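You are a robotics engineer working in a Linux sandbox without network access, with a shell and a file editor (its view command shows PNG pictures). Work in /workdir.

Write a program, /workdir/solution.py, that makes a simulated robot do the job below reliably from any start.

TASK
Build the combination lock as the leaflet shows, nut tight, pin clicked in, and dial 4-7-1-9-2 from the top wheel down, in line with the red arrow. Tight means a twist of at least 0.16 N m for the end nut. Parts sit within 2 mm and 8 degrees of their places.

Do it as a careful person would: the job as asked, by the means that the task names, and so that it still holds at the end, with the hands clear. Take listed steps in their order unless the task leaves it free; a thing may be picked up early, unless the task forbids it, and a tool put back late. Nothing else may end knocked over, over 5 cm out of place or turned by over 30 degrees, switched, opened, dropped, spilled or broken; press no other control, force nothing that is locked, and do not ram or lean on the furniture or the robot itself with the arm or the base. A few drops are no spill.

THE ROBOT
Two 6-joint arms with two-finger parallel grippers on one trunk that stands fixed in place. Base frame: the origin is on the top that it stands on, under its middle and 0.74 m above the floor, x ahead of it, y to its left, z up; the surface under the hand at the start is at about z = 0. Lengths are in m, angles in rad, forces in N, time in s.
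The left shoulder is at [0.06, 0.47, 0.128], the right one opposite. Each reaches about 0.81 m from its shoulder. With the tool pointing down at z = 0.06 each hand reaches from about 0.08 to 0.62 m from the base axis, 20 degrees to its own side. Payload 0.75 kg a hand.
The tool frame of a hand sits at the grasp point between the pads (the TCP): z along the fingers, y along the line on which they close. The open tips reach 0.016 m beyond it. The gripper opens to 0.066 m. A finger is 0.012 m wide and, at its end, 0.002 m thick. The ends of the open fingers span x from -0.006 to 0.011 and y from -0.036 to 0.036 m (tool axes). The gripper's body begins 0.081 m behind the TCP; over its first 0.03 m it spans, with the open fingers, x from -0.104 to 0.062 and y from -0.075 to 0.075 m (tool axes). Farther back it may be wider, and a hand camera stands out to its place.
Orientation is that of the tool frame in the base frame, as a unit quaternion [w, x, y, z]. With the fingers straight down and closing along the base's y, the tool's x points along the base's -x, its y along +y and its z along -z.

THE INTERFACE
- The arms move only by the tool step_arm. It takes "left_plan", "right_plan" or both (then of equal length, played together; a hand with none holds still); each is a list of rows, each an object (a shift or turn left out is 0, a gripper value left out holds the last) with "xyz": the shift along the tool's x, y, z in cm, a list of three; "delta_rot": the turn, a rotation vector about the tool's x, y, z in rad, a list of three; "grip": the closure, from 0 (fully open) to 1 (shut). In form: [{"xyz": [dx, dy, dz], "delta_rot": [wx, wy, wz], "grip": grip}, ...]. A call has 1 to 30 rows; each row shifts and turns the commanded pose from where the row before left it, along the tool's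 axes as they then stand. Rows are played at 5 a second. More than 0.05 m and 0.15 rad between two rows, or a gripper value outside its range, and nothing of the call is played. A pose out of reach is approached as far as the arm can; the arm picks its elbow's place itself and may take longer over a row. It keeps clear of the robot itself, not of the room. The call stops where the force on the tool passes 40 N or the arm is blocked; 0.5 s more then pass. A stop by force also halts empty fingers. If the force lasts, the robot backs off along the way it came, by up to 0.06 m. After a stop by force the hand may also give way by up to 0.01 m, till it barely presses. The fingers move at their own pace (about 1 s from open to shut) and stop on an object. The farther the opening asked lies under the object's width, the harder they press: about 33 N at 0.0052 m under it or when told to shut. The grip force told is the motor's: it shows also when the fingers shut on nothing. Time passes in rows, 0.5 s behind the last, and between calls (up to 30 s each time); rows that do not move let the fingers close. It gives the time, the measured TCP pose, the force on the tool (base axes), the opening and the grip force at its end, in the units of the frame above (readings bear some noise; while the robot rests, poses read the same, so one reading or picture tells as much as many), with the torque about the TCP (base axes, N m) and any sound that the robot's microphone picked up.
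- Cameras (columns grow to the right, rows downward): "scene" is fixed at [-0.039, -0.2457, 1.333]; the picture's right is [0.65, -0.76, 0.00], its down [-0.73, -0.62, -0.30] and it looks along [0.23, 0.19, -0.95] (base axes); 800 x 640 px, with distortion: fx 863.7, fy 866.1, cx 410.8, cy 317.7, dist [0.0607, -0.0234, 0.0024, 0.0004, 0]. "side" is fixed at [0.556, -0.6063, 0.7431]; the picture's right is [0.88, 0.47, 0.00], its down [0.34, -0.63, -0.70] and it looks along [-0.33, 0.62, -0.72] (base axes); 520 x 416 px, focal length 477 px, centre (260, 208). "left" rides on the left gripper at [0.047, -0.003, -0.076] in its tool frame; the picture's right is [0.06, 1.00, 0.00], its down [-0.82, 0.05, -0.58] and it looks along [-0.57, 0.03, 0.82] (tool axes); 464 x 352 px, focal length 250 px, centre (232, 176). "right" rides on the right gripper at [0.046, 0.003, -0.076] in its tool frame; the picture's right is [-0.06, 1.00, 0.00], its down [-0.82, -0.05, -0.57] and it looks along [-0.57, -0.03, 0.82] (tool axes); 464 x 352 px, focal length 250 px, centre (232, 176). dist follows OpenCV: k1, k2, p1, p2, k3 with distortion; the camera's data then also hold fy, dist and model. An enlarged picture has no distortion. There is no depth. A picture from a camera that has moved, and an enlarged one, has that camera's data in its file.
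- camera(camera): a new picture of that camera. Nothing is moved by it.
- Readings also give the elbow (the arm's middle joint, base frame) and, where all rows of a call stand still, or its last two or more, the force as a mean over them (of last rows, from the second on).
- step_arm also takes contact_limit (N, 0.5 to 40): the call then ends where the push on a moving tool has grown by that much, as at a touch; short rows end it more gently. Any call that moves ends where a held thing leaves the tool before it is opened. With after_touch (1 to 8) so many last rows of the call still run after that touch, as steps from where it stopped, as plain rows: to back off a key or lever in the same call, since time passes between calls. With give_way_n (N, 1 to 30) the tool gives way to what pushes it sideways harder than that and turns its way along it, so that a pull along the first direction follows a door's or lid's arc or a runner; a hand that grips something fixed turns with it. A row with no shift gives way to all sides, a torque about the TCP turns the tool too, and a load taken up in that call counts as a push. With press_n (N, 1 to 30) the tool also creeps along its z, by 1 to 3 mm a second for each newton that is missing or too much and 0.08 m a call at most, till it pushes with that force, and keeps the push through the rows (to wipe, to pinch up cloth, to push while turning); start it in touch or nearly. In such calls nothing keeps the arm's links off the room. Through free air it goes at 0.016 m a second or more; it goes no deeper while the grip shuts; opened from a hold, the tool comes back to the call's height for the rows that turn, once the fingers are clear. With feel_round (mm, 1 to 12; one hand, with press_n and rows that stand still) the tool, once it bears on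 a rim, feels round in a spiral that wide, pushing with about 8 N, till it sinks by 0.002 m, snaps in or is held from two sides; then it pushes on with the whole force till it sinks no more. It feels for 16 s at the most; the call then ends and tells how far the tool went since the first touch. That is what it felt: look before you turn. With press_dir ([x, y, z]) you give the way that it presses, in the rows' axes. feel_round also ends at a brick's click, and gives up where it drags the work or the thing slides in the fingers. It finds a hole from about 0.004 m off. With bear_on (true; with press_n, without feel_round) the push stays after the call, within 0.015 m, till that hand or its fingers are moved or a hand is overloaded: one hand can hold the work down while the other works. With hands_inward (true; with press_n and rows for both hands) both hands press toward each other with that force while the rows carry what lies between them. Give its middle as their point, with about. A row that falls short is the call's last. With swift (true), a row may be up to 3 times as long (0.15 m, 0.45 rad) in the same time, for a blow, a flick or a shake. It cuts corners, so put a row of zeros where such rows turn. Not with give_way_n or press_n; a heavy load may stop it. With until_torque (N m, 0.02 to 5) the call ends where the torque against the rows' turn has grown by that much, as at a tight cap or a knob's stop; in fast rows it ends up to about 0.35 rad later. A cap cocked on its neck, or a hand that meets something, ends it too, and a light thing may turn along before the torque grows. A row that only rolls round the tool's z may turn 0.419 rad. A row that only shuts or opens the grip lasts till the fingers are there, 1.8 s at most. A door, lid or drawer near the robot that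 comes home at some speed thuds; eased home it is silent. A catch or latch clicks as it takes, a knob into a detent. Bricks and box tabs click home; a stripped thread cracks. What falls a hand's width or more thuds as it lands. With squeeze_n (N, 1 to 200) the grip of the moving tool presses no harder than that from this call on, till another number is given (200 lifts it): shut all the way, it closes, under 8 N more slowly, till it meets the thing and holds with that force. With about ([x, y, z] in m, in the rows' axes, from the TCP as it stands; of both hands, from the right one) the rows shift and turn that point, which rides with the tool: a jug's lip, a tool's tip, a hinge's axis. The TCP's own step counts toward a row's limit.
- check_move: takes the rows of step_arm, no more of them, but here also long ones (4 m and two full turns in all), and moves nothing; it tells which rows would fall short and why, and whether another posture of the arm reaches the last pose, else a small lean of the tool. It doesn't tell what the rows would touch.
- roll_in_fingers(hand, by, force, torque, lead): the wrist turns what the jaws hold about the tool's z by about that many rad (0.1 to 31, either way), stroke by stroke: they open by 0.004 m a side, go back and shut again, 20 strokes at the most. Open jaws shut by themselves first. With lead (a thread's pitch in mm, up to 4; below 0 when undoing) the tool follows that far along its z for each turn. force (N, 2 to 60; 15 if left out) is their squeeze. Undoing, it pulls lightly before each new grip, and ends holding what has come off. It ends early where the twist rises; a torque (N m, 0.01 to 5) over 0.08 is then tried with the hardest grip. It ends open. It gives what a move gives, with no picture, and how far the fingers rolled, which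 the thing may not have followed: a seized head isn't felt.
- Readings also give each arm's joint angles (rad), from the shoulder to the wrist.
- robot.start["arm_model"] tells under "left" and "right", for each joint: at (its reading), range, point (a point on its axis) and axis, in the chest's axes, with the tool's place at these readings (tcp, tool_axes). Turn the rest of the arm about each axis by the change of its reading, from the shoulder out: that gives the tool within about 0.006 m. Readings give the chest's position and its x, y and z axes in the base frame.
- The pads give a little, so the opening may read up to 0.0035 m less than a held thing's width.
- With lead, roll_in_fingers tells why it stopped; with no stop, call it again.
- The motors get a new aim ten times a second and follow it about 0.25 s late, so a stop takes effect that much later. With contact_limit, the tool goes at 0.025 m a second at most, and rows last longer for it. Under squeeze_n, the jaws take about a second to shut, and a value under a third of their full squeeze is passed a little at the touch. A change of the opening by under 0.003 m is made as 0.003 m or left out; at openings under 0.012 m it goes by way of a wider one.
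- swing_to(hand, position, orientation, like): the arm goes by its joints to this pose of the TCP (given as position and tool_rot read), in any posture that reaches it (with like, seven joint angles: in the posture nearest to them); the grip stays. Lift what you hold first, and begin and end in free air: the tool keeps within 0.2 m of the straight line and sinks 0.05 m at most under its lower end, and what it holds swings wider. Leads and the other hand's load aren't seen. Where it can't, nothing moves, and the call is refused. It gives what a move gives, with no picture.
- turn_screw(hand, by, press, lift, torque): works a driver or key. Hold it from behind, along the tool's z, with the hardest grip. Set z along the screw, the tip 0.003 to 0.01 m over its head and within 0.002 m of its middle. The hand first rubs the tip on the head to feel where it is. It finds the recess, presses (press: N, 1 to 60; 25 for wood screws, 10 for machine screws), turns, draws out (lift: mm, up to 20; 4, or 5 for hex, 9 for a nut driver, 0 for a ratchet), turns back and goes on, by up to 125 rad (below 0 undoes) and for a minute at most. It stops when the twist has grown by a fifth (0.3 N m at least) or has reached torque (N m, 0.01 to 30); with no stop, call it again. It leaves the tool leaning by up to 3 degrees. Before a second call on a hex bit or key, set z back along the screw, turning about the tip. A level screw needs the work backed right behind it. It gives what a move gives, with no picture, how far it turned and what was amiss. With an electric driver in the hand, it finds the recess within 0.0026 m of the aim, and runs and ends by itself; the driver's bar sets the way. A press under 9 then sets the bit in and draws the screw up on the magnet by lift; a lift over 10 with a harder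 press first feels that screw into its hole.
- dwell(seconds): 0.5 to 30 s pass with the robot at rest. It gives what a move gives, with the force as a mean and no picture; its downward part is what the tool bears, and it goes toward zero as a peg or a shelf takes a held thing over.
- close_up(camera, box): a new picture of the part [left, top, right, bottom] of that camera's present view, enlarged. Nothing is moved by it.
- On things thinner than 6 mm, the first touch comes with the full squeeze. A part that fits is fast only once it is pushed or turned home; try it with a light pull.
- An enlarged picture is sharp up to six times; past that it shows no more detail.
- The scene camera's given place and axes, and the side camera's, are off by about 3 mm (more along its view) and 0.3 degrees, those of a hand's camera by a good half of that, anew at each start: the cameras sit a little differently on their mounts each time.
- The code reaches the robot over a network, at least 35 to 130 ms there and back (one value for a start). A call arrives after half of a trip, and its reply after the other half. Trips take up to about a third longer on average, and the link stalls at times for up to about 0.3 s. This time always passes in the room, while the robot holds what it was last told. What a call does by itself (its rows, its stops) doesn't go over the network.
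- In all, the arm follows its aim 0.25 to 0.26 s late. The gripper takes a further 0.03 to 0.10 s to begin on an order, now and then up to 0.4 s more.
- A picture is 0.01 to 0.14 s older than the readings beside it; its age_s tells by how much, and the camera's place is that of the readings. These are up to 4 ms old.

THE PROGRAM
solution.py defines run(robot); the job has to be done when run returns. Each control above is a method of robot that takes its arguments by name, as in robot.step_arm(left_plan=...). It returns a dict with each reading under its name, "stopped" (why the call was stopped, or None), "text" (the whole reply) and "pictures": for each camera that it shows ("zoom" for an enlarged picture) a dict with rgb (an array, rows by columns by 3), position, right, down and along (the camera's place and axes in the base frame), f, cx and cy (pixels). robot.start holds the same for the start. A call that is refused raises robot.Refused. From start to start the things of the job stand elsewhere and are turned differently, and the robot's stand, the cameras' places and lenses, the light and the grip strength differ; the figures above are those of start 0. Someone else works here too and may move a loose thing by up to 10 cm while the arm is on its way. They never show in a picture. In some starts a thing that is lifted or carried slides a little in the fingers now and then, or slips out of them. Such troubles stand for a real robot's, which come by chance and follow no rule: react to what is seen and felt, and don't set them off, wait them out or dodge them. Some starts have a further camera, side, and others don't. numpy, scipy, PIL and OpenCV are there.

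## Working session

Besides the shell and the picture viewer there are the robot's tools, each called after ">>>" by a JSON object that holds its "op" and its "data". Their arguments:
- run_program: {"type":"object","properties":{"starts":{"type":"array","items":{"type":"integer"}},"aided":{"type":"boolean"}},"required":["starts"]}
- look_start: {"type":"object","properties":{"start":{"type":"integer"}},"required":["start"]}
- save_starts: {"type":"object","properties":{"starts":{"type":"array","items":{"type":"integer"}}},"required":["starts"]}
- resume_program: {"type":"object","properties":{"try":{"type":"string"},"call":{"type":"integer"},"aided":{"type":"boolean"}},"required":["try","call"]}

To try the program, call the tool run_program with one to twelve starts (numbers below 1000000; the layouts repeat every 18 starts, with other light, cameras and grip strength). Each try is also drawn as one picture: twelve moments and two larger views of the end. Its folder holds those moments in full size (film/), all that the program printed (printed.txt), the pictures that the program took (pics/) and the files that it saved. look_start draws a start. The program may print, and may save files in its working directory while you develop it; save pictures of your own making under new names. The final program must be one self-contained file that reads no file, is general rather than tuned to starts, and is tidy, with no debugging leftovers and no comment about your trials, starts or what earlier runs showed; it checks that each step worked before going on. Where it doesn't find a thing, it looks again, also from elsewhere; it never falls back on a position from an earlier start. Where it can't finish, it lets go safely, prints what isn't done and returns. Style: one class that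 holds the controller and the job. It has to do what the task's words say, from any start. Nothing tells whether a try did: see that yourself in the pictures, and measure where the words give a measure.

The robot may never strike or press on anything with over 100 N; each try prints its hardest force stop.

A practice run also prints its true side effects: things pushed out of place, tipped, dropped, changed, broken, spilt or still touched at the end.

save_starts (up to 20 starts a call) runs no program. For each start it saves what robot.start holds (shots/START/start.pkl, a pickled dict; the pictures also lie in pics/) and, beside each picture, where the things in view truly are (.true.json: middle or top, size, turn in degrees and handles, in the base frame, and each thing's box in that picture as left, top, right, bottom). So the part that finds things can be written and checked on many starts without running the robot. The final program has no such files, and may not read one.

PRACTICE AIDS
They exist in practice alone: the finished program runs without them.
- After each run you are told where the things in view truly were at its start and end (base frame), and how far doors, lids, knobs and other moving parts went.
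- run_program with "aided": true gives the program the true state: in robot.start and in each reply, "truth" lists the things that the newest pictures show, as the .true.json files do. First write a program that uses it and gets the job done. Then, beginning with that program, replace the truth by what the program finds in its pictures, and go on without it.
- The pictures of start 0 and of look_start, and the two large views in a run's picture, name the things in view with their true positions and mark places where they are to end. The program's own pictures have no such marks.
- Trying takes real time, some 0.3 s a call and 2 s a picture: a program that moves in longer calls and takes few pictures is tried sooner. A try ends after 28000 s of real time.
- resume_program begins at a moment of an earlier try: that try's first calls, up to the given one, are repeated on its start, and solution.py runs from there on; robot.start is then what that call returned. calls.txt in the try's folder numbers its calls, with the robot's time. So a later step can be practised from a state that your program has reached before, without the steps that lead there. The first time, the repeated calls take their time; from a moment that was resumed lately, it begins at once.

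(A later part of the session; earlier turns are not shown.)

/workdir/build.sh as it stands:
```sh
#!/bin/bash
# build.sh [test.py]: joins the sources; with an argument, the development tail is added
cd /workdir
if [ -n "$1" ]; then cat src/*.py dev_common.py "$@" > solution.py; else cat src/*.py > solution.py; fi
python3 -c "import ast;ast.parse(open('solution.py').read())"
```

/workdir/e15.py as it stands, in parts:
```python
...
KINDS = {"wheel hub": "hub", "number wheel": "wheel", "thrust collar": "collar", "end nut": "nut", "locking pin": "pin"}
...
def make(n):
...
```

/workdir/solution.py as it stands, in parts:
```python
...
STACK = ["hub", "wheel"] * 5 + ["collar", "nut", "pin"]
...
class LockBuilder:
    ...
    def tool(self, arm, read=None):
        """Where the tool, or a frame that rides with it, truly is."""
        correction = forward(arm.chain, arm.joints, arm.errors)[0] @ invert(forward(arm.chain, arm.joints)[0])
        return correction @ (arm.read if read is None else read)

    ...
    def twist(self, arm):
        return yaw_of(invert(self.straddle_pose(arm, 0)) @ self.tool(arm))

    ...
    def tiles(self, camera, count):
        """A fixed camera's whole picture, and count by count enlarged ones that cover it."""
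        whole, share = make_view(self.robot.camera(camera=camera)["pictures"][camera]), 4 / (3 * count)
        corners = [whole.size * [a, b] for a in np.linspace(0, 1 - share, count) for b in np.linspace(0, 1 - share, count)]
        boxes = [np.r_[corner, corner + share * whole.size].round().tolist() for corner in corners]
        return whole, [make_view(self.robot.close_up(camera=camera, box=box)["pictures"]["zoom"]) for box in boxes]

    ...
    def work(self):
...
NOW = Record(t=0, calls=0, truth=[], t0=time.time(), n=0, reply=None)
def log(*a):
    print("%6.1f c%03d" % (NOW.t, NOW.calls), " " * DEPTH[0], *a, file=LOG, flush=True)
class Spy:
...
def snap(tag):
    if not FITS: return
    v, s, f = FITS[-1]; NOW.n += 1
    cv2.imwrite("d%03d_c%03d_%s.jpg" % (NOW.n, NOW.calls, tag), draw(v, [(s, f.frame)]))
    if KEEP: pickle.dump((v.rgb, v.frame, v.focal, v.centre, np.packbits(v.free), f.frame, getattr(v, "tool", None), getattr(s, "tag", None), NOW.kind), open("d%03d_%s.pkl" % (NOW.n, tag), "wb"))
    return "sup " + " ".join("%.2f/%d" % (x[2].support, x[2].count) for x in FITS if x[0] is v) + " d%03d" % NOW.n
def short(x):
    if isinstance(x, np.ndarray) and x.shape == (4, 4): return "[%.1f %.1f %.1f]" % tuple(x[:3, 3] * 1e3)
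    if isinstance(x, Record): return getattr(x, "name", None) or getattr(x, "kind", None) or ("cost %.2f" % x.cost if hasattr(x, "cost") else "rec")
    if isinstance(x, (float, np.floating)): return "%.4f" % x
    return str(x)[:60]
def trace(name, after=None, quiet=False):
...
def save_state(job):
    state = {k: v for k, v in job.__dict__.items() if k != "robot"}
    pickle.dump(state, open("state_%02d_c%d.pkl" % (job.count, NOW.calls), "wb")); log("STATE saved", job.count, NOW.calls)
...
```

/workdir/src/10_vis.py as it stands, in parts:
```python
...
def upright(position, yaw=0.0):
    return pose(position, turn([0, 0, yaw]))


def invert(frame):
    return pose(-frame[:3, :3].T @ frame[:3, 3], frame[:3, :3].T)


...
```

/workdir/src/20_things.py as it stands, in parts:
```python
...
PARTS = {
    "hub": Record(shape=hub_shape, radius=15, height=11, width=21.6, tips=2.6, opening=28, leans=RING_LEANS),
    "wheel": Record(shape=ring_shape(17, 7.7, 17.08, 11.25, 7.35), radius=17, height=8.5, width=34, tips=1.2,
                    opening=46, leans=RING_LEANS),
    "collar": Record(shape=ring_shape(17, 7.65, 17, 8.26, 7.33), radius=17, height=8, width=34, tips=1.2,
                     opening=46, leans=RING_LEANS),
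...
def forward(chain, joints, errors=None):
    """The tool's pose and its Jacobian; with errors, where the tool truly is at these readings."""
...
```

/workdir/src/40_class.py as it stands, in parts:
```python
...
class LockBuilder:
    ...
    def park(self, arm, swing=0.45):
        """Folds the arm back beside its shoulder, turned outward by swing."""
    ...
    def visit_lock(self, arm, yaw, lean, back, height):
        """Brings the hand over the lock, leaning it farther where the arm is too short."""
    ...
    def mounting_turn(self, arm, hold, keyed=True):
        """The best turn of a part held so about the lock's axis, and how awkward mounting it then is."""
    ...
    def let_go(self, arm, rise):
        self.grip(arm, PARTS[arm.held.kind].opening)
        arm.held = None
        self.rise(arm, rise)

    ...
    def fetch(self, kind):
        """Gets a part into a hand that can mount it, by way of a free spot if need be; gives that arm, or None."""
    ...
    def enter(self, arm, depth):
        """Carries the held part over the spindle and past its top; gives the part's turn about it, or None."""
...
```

```bash
cd /workdir && cat > t9.py <<'EOF'
def _true(job):
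    return " ".join("%s@%.0f/%s" % (t["name"].split()[-1], t["foot_top_z"][0] * 1e3, t["yaw"]) for t in sorted(NOW.truth, key=lambda t: t["centre"][2])
                    if t["name"] in KINDS and np.linalg.norm(np.array(t["centre"][:2]) - job.lock[:2, 3]) < 0.03)
def _stock(job, r):
    for k, t in enumerate(NOW.tiles[-1:]): cv2.imwrite("survey_c%03d.jpg" % NOW.calls, t.rgb[..., ::-1])
    return "lock %s leaflet %s %s" % (short(job.lock), short(job.leaflet), " ".join("%s%s" % (p.kind, short(p.frame)) for p in job.loose))
NOW.tiles = []
def _tiles(job, r, camera, n):
    NOW.tiles = [r[0]]
    if NOW.calls > 60: pickle.dump([(v.rgb, v.frame, v.focal, v.centre, v.dist) for v in [r[0]] + r[1]], open("tiles_c%03d_%s.pkl" % (NOW.calls, camera), "wb"))
    return camera
trace("tiles", _tiles, True)
trace("roll", lambda s, r, arm, a, *x, **k: "%.2f twist %.3f torque %.3f F %s gap %.1f %s" % (a, s.twist(arm), arm.torque, arm.force, arm.gap, short(s.tool(arm))), True)
trace("sight_mounted", lambda s, r, arm: "%s TRUE %s" % (snap("seat"), _true(s)))
trace("read_wheels", lambda s, r, *a: "NEED %s %s" % (None if r is None else np.degrees(r).round(), snap("dial")))
trace("survey", _stock); trace("roll_room", None, True)
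trace("add_part", lambda s, r: (save_state(s), "DONE %d %s real %.0f" % (s.count, STACK[s.count], time.time() - NOW.t0))[1])
for _n in ("mount", "enter", "retake", "run_nut", "ease_round", "runs_free", "tighten", "screw_on", "push_in", "turn_wheel", "empty_hands", "surround", "dial", "press_home", "hover"): trace(_n)
EOF
cat > t9_run.py <<'EOF'
def run(robot):
    job = LockBuilder(Spy(robot))
    try: job.work()
    except Exception: log(traceback.format_exc()); print(traceback.format_exc())
    log("real time", time.time() - NOW.t0)
EOF
./build.sh t9.py t9_run.py && python3 -m pyflakes solution.py 2>/dev/null | head; cat e15.py; cat e17.py | head -40
```

```text
import glob,pickle,json,multiprocessing as mp
exec(''.join(open(f).read() for f in sorted(glob.glob('/workdir/src/*.py'))))
KINDS = {"wheel hub": "hub", "number wheel": "wheel", "thrust collar": "collar", "end nut": "nut", "locking pin": "pin"}
def things(n):
    T={}
    for f in glob.glob(f'shots/{n}/pics/*.true.json'):
        d=json.load(open(f))
        for t in (d if isinstance(d,list) else d.get('things',d)): T[t['name'],tuple(t['centre'])]=t
    return list(T.values())
def make(n):
    job=LockBuilder(Record(start=pickle.load(open(f'shots/{n}/start.pkl','rb'))))
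    job.allowed=lambda *a:True
    for t in things(n):
        c,yaw=np.array(t['centre']),np.radians(t['yaw']+90)
        if t['name']=='combination lock body': job.lock=upright([c[0]+.0017,c[1],0],yaw)
        elif t['name']=='pin stand': job.stand=upright([c[0],c[1],0],yaw)
        elif 'leaflet' in t['name']: job.leaflet=upright([c[0],c[1],0],yaw)@pose([-.0965,0,0])
        elif t['name'] in KINDS: job.loose.append(Record(kind=KINDS[t['name']],frame=upright([c[0],c[1],t['foot_top_z'][0]],yaw),surveyed=True))
    for a in job.arms: a.lock=job.lock
    return job
def one(n):
    job=make(n)
    if job.lock is None: return f'{n} no lock'
    s=f'{n:2d} lock {job.lock[:2,3].round(2)} '
    job.loose=[p for p in job.loose if p.kind in('nut','pin')];job.count=11
    f=lambda p:'None' if p is None else '%s %.2f lean %.2f'%(p.arm.name[0],p.cost,np.arccos(-p.tool[2,2]))
    s+='nut '+f(job.best_grasp('nut',True))+' / '+f(job.best_grasp('nut',False));job.count=12
    s+=' pin '+f(job.best_grasp('pin',True))+str([p.frame[:2,3].round(2) for p in job.loose if p.kind=='pin']);job.count=13
    arm=min(job.arms,key=lambda a:stretch(a.chain,job.straddle_pose(a,128)))
    s+=' %s stretch %.3f room %s'%(arm.name[0],stretch(arm.chain,job.straddle_pose(arm,128)),np.round(job.roll_room(arm,46),1))
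    s+=' q6 %s'%[None if q is None else round(q[5],2) for q in [posture(arm.chain,job.straddle_pose(arm,108,t)) for t in (-2.5,0,2.5)]]
    return s
if __name__=='__main__':
    with mp.Pool(2) as p: print('\n'.join(p.map(one,range(18))).replace('np.float64','').replace('array',''))
from e15 import *
np.set_printoptions(precision=3,suppress=True,linewidth=200)
job=make(38); arm=job.arms[1]
part=min(job.loose,key=lambda p:np.linalg.norm(p.frame[:2,3]-[.1,.065])); print(part.kind,part.frame[:3,3])
plan=job.plan_grasp(arm,part,True); here=lift(plan.tool,0.035)
arm.joints=posture(arm.chain,here); arm.read=arm.aim=here; arm.gap=36
job.drive=lambda *a:True
print(arm.joints, np.arctan2(-here[0, 1], here[1, 1]))
for loose in (job.loose,[]):
    job.loose=loose
    d=-0.45; spot = arm.chain.shoulder[:2] + 0.2 * np.array([np.cos(d), np.sin(d)]); goal=tool_pose(np.r_[spot, 0.23], d, 0)
    print(job.travel(arm,goal))
    boxes, balls = job.outline_boxes(arm), job.obstacles(arm)
    print(clearance(here,boxes,balls))
    over = [posture(arm.chain, lift(frame, 0.04), arm.errors) if stretch(arm.chain, lift(frame, 0.04)) < 0.975 else None for frame in (here, goal)]
    for way in [[], over] + [[over[0], job.raised(arm, here, radius), job.raised(arm, goal, radius), over[1]] for radius in (0.48, 0.38, 0.28)]:
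        path = job.route(arm, [s for s in way if s is not None] + [posture(arm.chain,goal)])
        print([s is not None for s in way], np.array([clearance(forward(arm.chain,j)[0],boxes,balls) for j in path])[:14]*1e3)
```

```bash
cd /workdir && cat > e20.py <<'EOF'
from e15 import *
import time,sys
def one(n):
    rng=np.random.default_rng(n); job=make(n); out=[]
    if job.lock is None or job.leaflet is None: return f'{n} incomplete'
    def drive(arm,path,opening=None,**k):
        arm.joints=path[-1]; arm.read=arm.aim=forward(arm.chain,arm.joints)[0]; arm.parked=None
        if opening is not None: arm.gap=opening
        return True
    job.drive=drive
    job.play=lambda arm,frames,opening=None,**k: drive(arm,[arm.joints],opening)
    for a in job.arms: a.knows_lock=True; a.sightings=[0]*5
    true={id(p):rng.uniform(-np.pi,np.pi) for p in job.loose}
    def sight_part(arm,part):
        if part.surveyed and part.kind=='wheel': part.frame=upright(part.frame[:3,3],true[id(part)])
        part.surveyed=False; return True
    job.sight_part=sight_part; job.sight_held=lambda arm:True
    def take(arm,kind,frame):
        arm.gap=PARTS[kind].width; arm.held=Record(kind=kind,frame=invert(job.tool(arm))@frame,origin=frame); return True
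    job.take=take; job.pass_rim=lambda *a:True
    ld=job.lay_down
    def lay(arm): out.append('(relay)'); return ld(arm)
    job.lay_down=lay
    try:
        for a in job.arms: job.park(a)
        while job.count<13:
            kind=STACK[job.count]
            for a in job.arms: a.tried=[]
            if not any(p.kind==kind for p in job.loose): out.append('missing '+kind); job.count+=1; continue
            arm=job.fetch(kind)
            if arm is None: out.append('FETCHFAIL '+kind); break
            cost=job.mounting_turn(arm,arm.held.frame)[1]
            if job.enter(arm,7) is None: out.append('ENTERFAIL '+kind); break
            if kind=='wheel': out.append('%s%.1f'%(arm.name[0],cost))
            job.let_go(arm,0.03); 
            if kind=='wheel' and not job.visit_lock(arm,-0.2,-0.4,0.035,0.145): out.append('VISITFAIL')
            job.count+=1
        for a in job.arms: job.park(a)
    except RuntimeError as e: out.append('ERR %s at %d'%(e,job.count))
    return '%d %s'%(n,' '.join(out))
if __name__=='__main__':
    with mp.Pool(2) as p:
        for s in p.imap(one,range(18)): print(s,flush=True)
EOF
time python3 e20.py
```

```text
0 r0.0 r0.0 r0.0 l0.0 l0.0 (relay)
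1 l0.0 l0.0 l0.0 l0.1 (relay) l0.0
2 l0.0 r0.0 r0.0 r0.1 (relay) l0.0
3 r0.0 r0.1 (relay) r0.0 (relay) r0.0 (relay) r0.1 (relay)
4 r0.0 r0.0 r0.0 r0.1 r0.4 (relay)
5 r0.1 r0.0 r0.1 r0.1 r0.0
6 r0.1 r0.0 r0.1 r0.0 r0.5 (relay)
7 l0.0 r0.0 r0.0 (relay) l0.1 r0.0
8 r0.0 r0.0 r0.0 r0.1 r0.3 (relay)
9 r0.0 l0.0 r0.0 l0.7 l0.2
10 (relay) l0.1 r0.0 r0.0 r0.0 r0.3 (relay)
11 l0.2 r0.1 r0.0 r0.1 r0.1
12 r0.1 r0.0 r0.1 r0.0 (relay) r0.0 (relay)
13 r0.0 r0.0 r0.0 r0.0 r0.9
14 r0.0 r0.0 r0.0 r0.1 l0.0 (relay)
15 r0.0 r0.0 r0.0 r0.0 (relay) l0.0
16 r0.1 r0.0 r0.0 r0.0 r0.0 (relay)
17 l0.1 l0.4 (relay) l0.1 (relay) l0.0 (relay) l0.0
real	1m3.197s
user	1m53.976s
sys	0m0.203s
```

>>> {"op": "run_program", "data": {"starts": [100,101,102,103,104,105,106,107,108,109,110,111], "aided": false}}

```text
start 100: the program ran to its end; ended at 979 s after 986 calls; force stops 0; side effects: none; picture: runs/026_start100/film.png
truly, at the start (base frame, m): wheel hub middle [0.404, 0.261, 0.006], turned -63.0 degrees; number wheel middle [0.537, -0.288, 0.004], turned 149.0 degrees; wheel hub middle [0.449, 0.349, 0.006], turned -126.0 degrees; number wheel middle [0.412, 0.014, 0.004], turned -14.0 degrees; wheel hub middle [0.168, -0.025, 0.006], turned 25.0 degrees; number wheel middle [0.089, -0.313, 0.004], turned 165.0 degrees; wheel hub middle [0.384, 0.149, 0.006], turned -26.0 degrees; number wheel middle [0.411, -0.31, 0.004], turned -153.0 degrees; wheel hub middle [0.277, 0.347, 0.006], turned 81.0 degrees; number wheel middle [0.232, -0.247, 0.004], turned -9.0 degrees; thrust collar middle [0.315, 0.253, 0.004], turned 176.0 degrees; end nut middle [0.28, -0.076, 0.005], turned -137.0 degrees; locking pin middle [0.366, -0.219, 0.044], turned -78.0 degrees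; combination lock body middle [0.318, 0.02, 0.063], turned -90.0 degrees; pin stand middle [0.366, -0.219, 0.017], turned -78.0 degrees; combination lock leaflet middle [0.589, 0.035, 0.133], turned -88.0 degrees
truly, at the end (base frame, m): wheel hub middle [0.319, 0.02, 0.047], turned -91.0 degrees; number wheel middle [0.319, 0.021, 0.048], turned -159.0 degrees; wheel hub middle [0.319, 0.02, 0.091], turned -91.0 degrees; number wheel middle [0.319, 0.02, 0.081], turned 20.0 degrees; wheel hub middle [0.319, 0.02, 0.069], turned 89.0 degrees; number wheel middle [0.32, 0.02, 0.092], turned 126.0 degrees; wheel hub middle [0.319, 0.02, 0.08], turned -91.0 degrees; number wheel middle [0.319, 0.02, 0.07], turned -126.0 degrees; wheel hub middle [0.319, 0.02, 0.058], turned 89.0 degrees; number wheel middle [0.319, 0.02, 0.059], turned -53.0 degrees; thrust collar middle [0.32, 0.02, 0.101], turned 170.0 degrees; end nut middle [0.32, 0.02, 0.11], turned -62.0 degrees; locking pin middle [0.32, 0.02, 0.105], turned -67.0 degrees; pin stand middle [0.364, -0.221, 0.017], turned -78.0 degrees

start 101: the program ran to its end; ended at 975 s after 907 calls; force stops 0; side effects: none; picture: runs/026_start101/film.png
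truly, at the start (base frame, m): wheel hub middle [0.17, 0.042, 0.006], turned -104.0 degrees; number wheel middle [0.259, -0.325, 0.004], turned -48.0 degrees; wheel hub middle [0.229, 0.138, 0.006], turned 98.0 degrees; number wheel middle [0.426, -0.036, 0.004], turned -113.0 degrees; wheel hub middle [0.287, 0.145, 0.006], turned 65.0 degrees; number wheel middle [0.208, -0.114, 0.004], turned 125.0 degrees; wheel hub middle [0.346, 0.131, 0.006], turned 67.0 degrees; number wheel middle [0.147, -0.045, 0.004], turned -117.0 degrees; wheel hub middle [0.424, 0.122, 0.006], turned -108.0 degrees; number wheel middle [0.305, -0.065, 0.004], turned -29.0 degrees; thrust collar middle [0.376, 0.351, 0.004], turned 54.0 degrees; end nut middle [0.313, 0.215, 0.005], turned 54.0 degrees; locking pin middle [0.317, -0.144, 0.044], turned -60.0 degrees; combination lock body middle [0.318, 0.02, 0.063], turned -90.0 degrees; pin stand middle [0.317, -0.144, 0.017], turned -60.0 degrees; combination lock leaflet middle [0.59, 0.02, 0.133], turned -90.0 degrees
truly, at the end (base frame, m): wheel hub middle [0.319, 0.02, 0.047], turned -90.0 degrees; number wheel middle [0.319, 0.02, 0.081], turned 15.0 degrees; wheel hub middle [0.319, 0.02, 0.069], turned 89.0 degrees; number wheel middle [0.319, 0.02, 0.059], turned -58.0 degrees; wheel hub middle [0.319, 0.02, 0.091], turned 87.0 degrees; number wheel middle [0.32, 0.02, 0.07], turned -122.0 degrees; wheel hub middle [0.319, 0.02, 0.058], turned 90.0 degrees; number wheel middle [0.319, 0.02, 0.048], turned -158.0 degrees; wheel hub middle [0.319, 0.02, 0.08], turned -88.0 degrees; number wheel middle [0.32, 0.02, 0.092], turned 126.0 degrees; thrust collar middle [0.32, 0.02, 0.101], turned 25.0 degrees; end nut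 middle [0.319, 0.02, 0.11], turned 68.0 degrees; locking pin middle [0.319, 0.02, 0.105], turned -57.0 degrees

start 102: the program ran to its end; ended at 920 s after 862 calls; force stops 0; side effects: none; picture: runs/026_start102/film.png
truly, at the start (base frame, m): wheel hub middle [0.304, 0.007, 0.006], turned -142.0 degrees; number wheel middle [0.133, 0.034, 0.004], turned 138.0 degrees; wheel hub middle [0.085, -0.078, 0.006], turned 78.0 degrees; number wheel middle [0.291, -0.273, 0.004], turned 95.0 degrees; wheel hub middle [0.352, 0.065, 0.006], turned -123.0 degrees; number wheel middle [0.129, -0.25, 0.004], turned -28.0 degrees; wheel hub middle [0.241, 0.0, 0.006], turned 25.0 degrees; number wheel middle [0.31, -0.475, 0.004], turned 42.0 degrees; wheel hub middle [0.43, 0.145, 0.006], turned -173.0 degrees; number wheel middle [0.105, -0.168, 0.004], turned -95.0 degrees; thrust collar middle [0.167, -0.041, 0.004], turned -62.0 degrees; end nut middle [0.151, 0.132, 0.005], turned 47.0 degrees; locking pin middle [0.309, -0.375, 0.044], turned -88.0 degrees; pin stand middle [0.309, -0.375, 0.017], turned -88.0 degrees; combination lock leaflet middle [0.492, -0.132, 0.133], turned -91.0 degrees; combination lock body middle [0.218, -0.13, 0.063], turned -90.0 degrees
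truly, at the end (base frame, m): wheel hub middle [0.219, -0.13, 0.058], turned -91.0 degrees; number wheel middle [0.219, -0.13, 0.07], turned -124.0 degrees; wheel hub middle [0.219, -0.13, 0.047], turned 89.0 degrees; number wheel middle [0.22, -0.13, 0.059], turned -59.0 degrees; wheel hub middle [0.219, -0.13, 0.08], turned -93.0 degrees; number wheel middle [0.219, -0.13, 0.092], turned 125.0 degrees; wheel hub middle [0.219, -0.13, 0.069], turned 87.0 degrees; number wheel middle [0.22, -0.13, 0.048], turned -160.0 degrees; wheel hub middle [0.219, -0.13, 0.091], turned 93.0 degrees; number wheel middle [0.219, -0.13, 0.081], turned 15.0 degrees; thrust collar middle [0.219, -0.13, 0.101], turned -75.0 degrees; end nut middle [0.219, -0.13, 0.11], turned 44.0 degrees; locking pin middle [0.219, -0.13, 0.105], turned -56.0 degrees; pin stand middle [0.306, -0.374, 0.017], turned -88.0 degrees

start 103: the program ran to its end; ended at 791 s after 780 calls; force stops 0; side effects: none; picture: runs/026_start103/film.png
truly, at the start (base frame, m): wheel hub middle [0.099, 0.204, 0.006], turned -149.0 degrees; number wheel middle [0.206, -0.221, 0.004], turned -56.0 degrees; wheel hub middle [0.352, 0.27, 0.006], turned -65.0 degrees; number wheel middle [0.255, 0.007, 0.004], turned 95.0 degrees; wheel hub middle [0.173, 0.055, 0.006], turned 15.0 degrees; number wheel middle [0.368, -0.351, 0.004], turned 16.0 degrees; wheel hub middle [0.263, -0.062, 0.006], turned 57.0 degrees; number wheel middle [0.197, -0.078, 0.004], turned 26.0 degrees; wheel hub middle [0.115, 0.007, 0.006], turned 49.0 degrees; number wheel middle [0.307, -0.176, 0.004], turned 51.0 degrees; thrust collar middle [0.441, -0.042, 0.004], turned -140.0 degrees; end nut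 middle [0.334, 0.026, 0.005], turned -151.0 degrees; locking pin middle [0.434, -0.148, 0.044], turned -65.0 degrees; combination lock body middle [0.318, -0.08, 0.063], turned -90.0 degrees; pin stand middle [0.434, -0.148, 0.017], turned -65.0 degrees; combination lock leaflet middle [0.593, -0.001, 0.133], turned -90.0 degrees
truly, at the end (base frame, m): wheel hub middle [0.319, -0.08, 0.091], turned -90.0 degrees; number wheel middle [0.32, -0.08, 0.059], turned -54.0 degrees; wheel hub middle [0.319, -0.08, 0.08], turned -90.0 degrees; number wheel middle [0.319, -0.08, 0.081], turned 20.0 degrees; wheel hub middle [0.319, -0.079, 0.047], turned -91.0 degrees; number wheel middle [0.319, -0.08, 0.048], turned -160.0 degrees; wheel hub middle [0.319, -0.08, 0.069], turned 90.0 degrees; number wheel middle [0.319, -0.08, 0.07], turned -122.0 degrees; wheel hub middle [0.319, -0.079, 0.058], turned 89.0 degrees; number wheel middle [0.319, -0.08, 0.092], turned 126.0 degrees; thrust collar middle [0.32, -0.08, 0.101], turned -142.0 degrees; end nut middle [0.32, -0.08, 0.11], turned -142.0 degrees; locking pin middle [0.32, -0.08, 0.105], turned -60.0 degrees

start 104: the program ran to its end; ended at 946 s after 883 calls; force stops 0; side effects: none; picture: runs/026_start104/film.png
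truly, at the start (base frame, m): wheel hub middle [0.364, -0.142, 0.006], turned -64.0 degrees; number wheel middle [0.368, 0.08, 0.004], turned 107.0 degrees; wheel hub middle [0.472, 0.214, 0.006], turned 36.0 degrees; number wheel middle [0.26, -0.272, 0.004], turned -155.0 degrees; wheel hub middle [0.22, 0.298, 0.006], turned -75.0 degrees; number wheel middle [0.435, -0.331, 0.004], turned 118.0 degrees; wheel hub middle [0.302, 0.225, 0.006], turned 59.0 degrees; number wheel middle [0.122, -0.023, 0.004], turned 115.0 degrees; wheel hub middle [0.421, -0.085, 0.006], turned -76.0 degrees; number wheel middle [0.2, -0.102, 0.004], turned -22.0 degrees; thrust collar middle [0.172, 0.044, 0.004], turned -45.0 degrees; end nut middle [0.277, 0.113, 0.005], turned -147.0 degrees; locking pin middle [0.42, -0.253, 0.044], turned -99.0 degrees; combination lock body middle [0.318, -0.03, 0.063], turned -90.0 degrees; pin stand middle [0.42, -0.253, 0.017], turned -99.0 degrees; combination lock leaflet middle [0.594, -0.047, 0.133], turned -91.0 degrees
truly, at the end (base frame, m): wheel hub middle [0.319, -0.03, 0.058], turned -91.0 degrees; number wheel middle [0.319, -0.031, 0.092], turned 125.0 degrees; wheel hub middle [0.319, -0.03, 0.091], turned 91.0 degrees; number wheel middle [0.319, -0.031, 0.07], turned -123.0 degrees; wheel hub middle [0.319, -0.03, 0.069], turned -92.0 degrees; number wheel middle [0.319, -0.03, 0.081], turned 15.0 degrees; wheel hub middle [0.319, -0.03, 0.08], turned 88.0 degrees; number wheel middle [0.319, -0.03, 0.059], turned -54.0 degrees; wheel hub middle [0.319, -0.03, 0.047], turned -91.0 degrees; number wheel middle [0.319, -0.03, 0.048], turned -159.0 degrees; thrust collar middle [0.319, -0.03, 0.101], turned -60.0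 degrees; end nut middle [0.319, -0.03, 0.11], turned -148.0 degrees; locking pin middle [0.319, -0.03, 0.105], turned -73.0 degrees; pin stand middle [0.418, -0.254, 0.017], turned -99.0 degrees

start 105: the program ran to its end; ended at 1045 s after 949 calls; force stops 1, the hardest at 40 N; side effects: none; picture: runs/026_start105/film.png
truly, at the start (base frame, m): wheel hub middle [0.313, 0.365, 0.006], turned 79.0 degrees; number wheel middle [0.275, -0.191, 0.004], turned 136.0 degrees; wheel hub middle [0.464, 0.198, 0.006], turned 60.0 degrees; number wheel middle [0.017, -0.232, 0.004], turned -4.0 degrees; wheel hub middle [0.258, 0.183, 0.006], turned 43.0 degrees; number wheel middle [0.216, -0.333, 0.004], turned 125.0 degrees; wheel hub middle [0.184, 0.38, 0.006], turned -112.0 degrees; number wheel middle [0.325, -0.005, 0.004], turned -128.0 degrees; wheel hub middle [0.132, 0.219, 0.006], turned 161.0 degrees; number wheel middle [0.161, -0.11, 0.004], turned -15.0 degrees; thrust collar middle [0.32, 0.105, 0.004], turned 104.0 degrees; end nut middle [0.175, 0.296, 0.005], turned 90.0 degrees; locking pin middle [0.326, -0.096, 0.044], turned -93.0 degrees; combination lock leaflet middle [0.483, -0.058, 0.133], turned -90.0 degrees; pin stand middle [0.326, -0.096, 0.017], turned -93.0 degrees; combination lock body middle [0.218, 0.02, 0.063], turned -90.0 degrees
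truly, at the end (base frame, m): wheel hub middle [0.22, 0.02, 0.058], turned 90.0 degrees; number wheel middle [0.22, 0.02, 0.081], turned 22.0 degrees; wheel hub middle [0.22, 0.02, 0.091], turned 89.0 degrees; number wheel middle [0.22, 0.02, 0.07], turned -124.0 degrees; wheel hub middle [0.22, 0.02, 0.069], turned 89.0 degrees; number wheel middle [0.22, 0.021, 0.048], turned -158.0 degrees; wheel hub middle [0.22, 0.02, 0.047], turned 88.0 degrees; number wheel middle [0.22, 0.02, 0.059], turned -54.0 degrees; wheel hub middle [0.22, 0.02, 0.08], turned 89.0 degrees; number wheel middle [0.22, 0.02, 0.092], turned 127.0 degrees; thrust collar middle [0.22, 0.02, 0.101], turned 106.0 degrees; end nut middle [0.22, 0.02, 0.11], turned 103.0 degrees; locking pin middle [0.22, 0.02, 0.105], turned -77.0 degrees

start 106: the program ran to its end; ended at 986 s after 972 calls; force stops 0; side effects: none; picture: runs/026_start106/film.png
truly, at the start (base frame, m): wheel hub middle [0.262, 0.233, 0.006], turned -128.0 degrees; number wheel middle [0.176, -0.37, 0.004], turned -62.0 degrees; wheel hub middle [0.398, 0.083, 0.006], turned 39.0 degrees; number wheel middle [0.175, -0.113, 0.004], turned -154.0 degrees; wheel hub middle [0.135, -0.017, 0.006], turned 35.0 degrees; number wheel middle [0.182, -0.222, 0.004], turned 52.0 degrees; wheel hub middle [0.335, 0.31, 0.006], turned -122.0 degrees; number wheel middle [0.299, -0.197, 0.004], turned 55.0 degrees; wheel hub middle [0.374, -0.174, 0.006], turned 40.0 degrees; number wheel middle [0.317, 0.026, 0.004], turned 59.0 degrees; thrust collar middle [0.208, -0.032, 0.004], turned -21.0 degrees; end nut middle [0.328, 0.184, 0.005], turned -63.0 degrees; locking pin middle [0.314, -0.31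, 0.044], turned -107.0 degrees; combination lock body middle [0.318, -0.08, 0.063], turned -90.0 degrees; combination lock leaflet middle [0.571, -0.084, 0.133], turned -90.0 degrees; pin stand middle [0.314, -0.31, 0.017], turned -107.0 degrees
truly, at the end (base frame, m): wheel hub middle [0.319, -0.08, 0.069], turned -90.0 degrees; number wheel middle [0.32, -0.08, 0.048], turned -159.0 degrees; wheel hub middle [0.319, -0.08, 0.08], turned -90.0 degrees; number wheel middle [0.319, -0.08, 0.07], turned -127.0 degrees; wheel hub middle [0.32, -0.08, 0.058], turned 89.0 degrees; number wheel middle [0.319, -0.08, 0.081], turned 18.0 degrees; wheel hub middle [0.319, -0.08, 0.091], turned 93.0 degrees; number wheel middle [0.32, -0.08, 0.059], turned -54.0 degrees; number wheel middle [0.319, -0.08, 0.092], turned 123.0 degrees; thrust collar middle [0.319, -0.08, 0.101], turned -42.0 degrees; end nut middle [0.319, -0.08, 0.11], turned -96.0 degrees; locking pin middle [0.319, -0.08, 0.105], turned -86.0 degrees; pin stand middle [0.312, -0.31, 0.017], turned -108.0 degrees

start 107: the program ran to its end; ended at 1027 s after 991 calls; force stops 0; side effects: none; picture: runs/026_start107/film.png
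truly, at the start (base frame, m): wheel hub middle [0.147, 0.347, 0.006], turned 48.0 degrees; number wheel middle [0.138, 0.008, 0.004], turned -137.0 degrees; wheel hub middle [0.334, 0.217, 0.006], turned 115.0 degrees; number wheel middle [0.281, -0.251, 0.004], turned 141.0 degrees; wheel hub middle [0.157, 0.214, 0.006], turned -128.0 degrees; number wheel middle [0.412, -0.022, 0.004], turned -42.0 degrees; wheel hub middle [0.212, 0.155, 0.006], turned 8.0 degrees; number wheel middle [0.394, -0.091, 0.004], turned 150.0 degrees; wheel hub middle [0.209, 0.338, 0.006], turned -168.0 degrees; number wheel middle [0.237, 0.091, 0.004], turned 164.0 degrees; thrust collar middle [0.348, 0.35, 0.004], turned -123.0 degrees; end nut middle [0.417, 0.205, 0.005], turned -108.0 degrees; locking pin middle [0.307, -0.077, 0.044], turned -114.0 degrees; pin stand middle [0.307, -0.077, 0.017], turned -114.0 degrees; combination lock body middle [0.317, 0.12, 0.063], turned -90.0 degrees; combination lock leaflet middle [0.572, 0.052, 0.133], turned -91.0 degrees
truly, at the end (base frame, m): wheel hub middle [0.319, 0.12, 0.058], turned -90.0 degrees; number wheel middle [0.319, 0.121, 0.048], turned -162.0 degrees; wheel hub middle [0.319, 0.121, 0.069], turned 89.0 degrees; number wheel middle [0.319, 0.12, 0.081], turned 16.0 degrees; wheel hub middle [0.319, 0.12, 0.047], turned -90.0 degrees; number wheel middle [0.319, 0.121, 0.07], turned -124.0 degrees; wheel hub middle [0.319, 0.121, 0.08], turned 89.0 degrees; number wheel middle [0.319, 0.121, 0.092], turned 127.0 degrees; wheel hub middle [0.319, 0.121, 0.091], turned -89.0 degrees; number wheel middle [0.319, 0.121, 0.059], turned -55.0 degrees; thrust collar middle [0.319, 0.121, 0.101], turned -144.0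 degrees; end nut middle [0.319, 0.12, 0.11], turned 107.0 degrees; locking pin middle [0.319, 0.12, 0.105], turned -94.0 degrees

start 108: the program ran to its end; ended at 830 s after 795 calls; force stops 0; side effects: none; picture: runs/026_start108/film.png
truly, at the start (base frame, m): wheel hub middle [0.322, 0.243, 0.006], turned -57.0 degrees; number wheel middle [0.407, 0.086, 0.004], turned -135.0 degrees; wheel hub middle [0.395, 0.234, 0.006], turned 40.0 degrees; number wheel middle [0.293, 0.079, 0.004], turned -29.0 degrees; wheel hub middle [0.278, 0.351, 0.006], turned 167.0 degrees; number wheel middle [0.358, -0.168, 0.004], turned 96.0 degrees; wheel hub middle [0.509, -0.063, 0.006], turned 76.0 degrees; number wheel middle [0.259, -0.339, 0.004], turned -116.0 degrees; wheel hub middle [0.294, -0.036, 0.006], turned -96.0 degrees; number wheel middle [0.286, -0.255, 0.004], turned -62.0 degrees; thrust collar middle [0.479, 0.088, 0.004], turned 59.0 degrees; end nut middle [0.323, 0.162, 0.005], turned 141.0 degrees; locking pin middle [0.403, -0.274, 0.044], turned -86.0 degrees; combination lock body middle [0.368, -0.03, 0.063], turned -90.0 degrees; pin stand middle [0.403, -0.274, 0.017], turned -86.0 degrees; combination lock leaflet middle [0.649, -0.01, 0.133], turned -89.0 degrees
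truly, at the end (base frame, m): wheel hub middle [0.37, -0.03, 0.069], turned -91.0 degrees; number wheel middle [0.369, -0.03, 0.092], turned 125.0 degrees; wheel hub middle [0.37, -0.03, 0.091], turned 89.0 degrees; number wheel middle [0.37, -0.03, 0.081], turned 20.0 degrees; wheel hub middle [0.37, -0.03, 0.08], turned 89.0 degrees; number wheel middle [0.369, -0.03, 0.048], turned -160.0 degrees; wheel hub middle [0.37, -0.03, 0.058], turned 89.0 degrees; number wheel middle [0.37, -0.03, 0.07], turned -123.0 degrees; wheel hub middle [0.37, -0.03, 0.047], turned -91.0 degrees; number wheel middle [0.37, -0.03, 0.059], turned -53.0 degrees; thrust collar middle [0.369, -0.03, 0.101], turned 47.0 degrees; end nut middle [0.37, -0.03, 0.11], turned 79.0 degrees; locking pin middle [0.37, -0.03, 0.105], turned -77.0 degrees; pin stand middle [0.401, -0.273, 0.017], turned -87.0 degrees

start 109: the program ran to its end; ended at 896 s after 842 calls; force stops 0; side effects: none; picture: runs/026_start109/film.png
truly, at the start (base frame, m): wheel hub middle [0.194, 0.034, 0.006], turned -9.0 degrees; number wheel middle [0.146, 0.095, 0.004], turned 43.0 degrees; wheel hub middle [0.503, 0.388, 0.006], turned 142.0 degrees; number wheel middle [0.237, 0.119, 0.004], turned 125.0 degrees; wheel hub middle [0.44, 0.122, 0.006], turned 160.0 degrees; number wheel middle [0.436, 0.026, 0.004], turned -63.0 degrees; wheel hub middle [0.356, 0.018, 0.006], turned -70.0 degrees; number wheel middle [0.249, -0.162, 0.004], turned 12.0 degrees; wheel hub middle [0.278, 0.506, 0.006], turned 160.0 degrees; number wheel middle [0.256, -0.037, 0.004], turned -51.0 degrees; thrust collar middle [0.235, 0.179, 0.004], turned 7.0 degrees; end nut middle [0.239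, 0.372, 0.005], turned 124.0 degrees; locking pin middle [0.36, -0.088, 0.044], turned -79.0 degrees; combination lock body middle [0.317, 0.12, 0.063], turned -90.0 degrees; pin stand middle [0.36, -0.088, 0.017], turned -79.0 degrees; combination lock leaflet middle [0.587, 0.068, 0.133], turned -93.0 degrees
truly, at the end (base frame, m): wheel hub middle [0.319, 0.121, 0.091], turned 87.0 degrees; number wheel middle [0.319, 0.12, 0.048], turned -163.0 degrees; number wheel middle [0.319, 0.121, 0.07], turned -124.0 degrees; wheel hub middle [0.319, 0.121, 0.08], turned 87.0 degrees; number wheel middle [0.319, 0.12, 0.081], turned 15.0 degrees; wheel hub middle [0.319, 0.121, 0.069], turned -93.0 degrees; number wheel middle [0.319, 0.12, 0.092], turned 122.0 degrees; wheel hub middle [0.319, 0.121, 0.047], turned 87.0 degrees; number wheel middle [0.319, 0.121, 0.059], turned -58.0 degrees; thrust collar middle [0.319, 0.12, 0.101], turned 50.0 degrees; end nut middle [0.319, 0.12, 0.11], turned -32.0 degrees; locking pin middle [0.319, 0.12, 0.105], turned -62.0 degrees

start 110: the program ran to its end; ended at 974 s after 828 calls; force stops 0; side effects: none; picture: runs/026_start110/film.png
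truly, at the start (base frame, m): wheel hub middle [0.34, 0.255, 0.006], turned 135.0 degrees; number wheel middle [0.076, -0.019, 0.004], turned 88.0 degrees; wheel hub middle [0.217, 0.322, 0.006], turned -115.0 degrees; number wheel middle [0.234, -0.134, 0.004], turned 169.0 degrees; wheel hub middle [0.106, 0.062, 0.006], turned -58.0 degrees; number wheel middle [0.289, -0.313, 0.004], turned 42.0 degrees; wheel hub middle [0.249, 0.164, 0.006], turned 172.0 degrees; number wheel middle [0.147, -0.253, 0.004], turned -117.0 degrees; wheel hub middle [0.335, 0.175, 0.006], turned -23.0 degrees; number wheel middle [0.328, 0.013, 0.004], turned 14.0 degrees; thrust collar middle [-0.02, 0.283, 0.004], turned -121.0 degrees; end nut middle [0.017, 0.145, 0.005], turned -21.0 degrees; locking pin middle [0.229, -0.235, 0.044], turned -96.0 degrees; combination lock leaflet middle [0.488, 0.038, 0.133], turned -89.0 degrees; combination lock body middle [0.218, 0.02, 0.063], turned -90.0 degrees; pin stand middle [0.229, -0.235, 0.017], turned -96.0 degrees
truly, at the end (base frame, m): wheel hub middle [0.219, 0.02, 0.058], turned 90.0 degrees; number wheel middle [0.219, 0.02, 0.092], turned 123.0 degrees; number wheel middle [0.22, 0.02, 0.059], turned -55.0 degrees; number wheel middle [0.219, 0.02, 0.07], turned -123.0 degrees; wheel hub middle [0.219, 0.02, 0.091], turned 93.0 degrees; number wheel middle [0.219, 0.02, 0.081], turned 19.0 degrees; wheel hub middle [0.219, 0.02, 0.08], turned -94.0 degrees; number wheel middle [0.219, 0.02, 0.048], turned -159.0 degrees; thrust collar middle [0.219, 0.02, 0.101], turned -70.0 degrees; end nut middle [0.219, 0.02, 0.11], turned 53.0 degrees; locking pin middle [0.219, 0.02, 0.105], turned -95.0 degrees; pin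 stand middle [0.227, -0.235, 0.017], turned -97.0 degrees

start 111: the program ran to its end; ended at 822 s after 808 calls; force stops 0; side effects: none; picture: runs/026_start111/film.png
truly, at the start (base frame, m): wheel hub middle [0.399, 0.168, 0.006], turned 69.0 degrees; number wheel middle [0.272, -0.544, 0.004], turned -40.0 degrees; wheel hub middle [0.379, 0.018, 0.006], turned -96.0 degrees; number wheel middle [0.403, -0.456, 0.004], turned -36.0 degrees; wheel hub middle [0.253, -0.013, 0.006], turned -84.0 degrees; number wheel middle [0.331, -0.468, 0.004], turned -56.0 degrees; wheel hub middle [0.406, 0.073, 0.006], turned -74.0 degrees; number wheel middle [0.417, -0.042, 0.004], turned 140.0 degrees; wheel hub middle [0.515, 0.128, 0.006], turned -107.0 degrees; number wheel middle [0.415, -0.219, 0.004], turned 36.0 degrees; thrust collar middle [0.246, -0.139, 0.004], turned 8.0 degrees; end nut middle [0.342, 0.085, 0.005], turned -44.0 degrees; locking pin middle [0.381, -0.346, 0.044], turned -77.0 degrees; pin stand middle [0.381, -0.346, 0.017], turned -77.0 degrees; combination lock body middle [0.318, -0.13, 0.063], turned -90.0 degrees; combination lock leaflet middle [0.574, -0.145, 0.133], turned -88.0 degrees
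truly, at the end (base frame, m): wheel hub middle [0.32, -0.13, 0.08], turned 89.0 degrees; number wheel middle [0.32, -0.13, 0.048], turned -160.0 degrees; wheel hub middle [0.32, -0.13, 0.058], turned -91.0 degrees; number wheel middle [0.32, -0.13, 0.07], turned -125.0 degrees; wheel hub middle [0.32, -0.13, 0.047], turned -92.0 degrees; number wheel middle [0.32, -0.13, 0.059], turned -55.0 degrees; wheel hub middle [0.32, -0.13, 0.069], turned -91.0 degrees; number wheel middle [0.32, -0.13, 0.092], turned 125.0 degrees; wheel hub middle [0.32, -0.13, 0.091], turned -91.0 degrees; number wheel middle [0.32, -0.13, 0.081], turned 19.0 degrees; thrust collar middle [0.32, -0.13, 0.101], turned -91.0 degrees; end nut middle [0.32, -0.13, 0.11], turned -54.0 degrees; locking pin middle [0.32, -0.13, 0.105], turned -63.0 degrees; pin stand middle [0.38, -0.348, 0.017], turned -77.0 degrees
```

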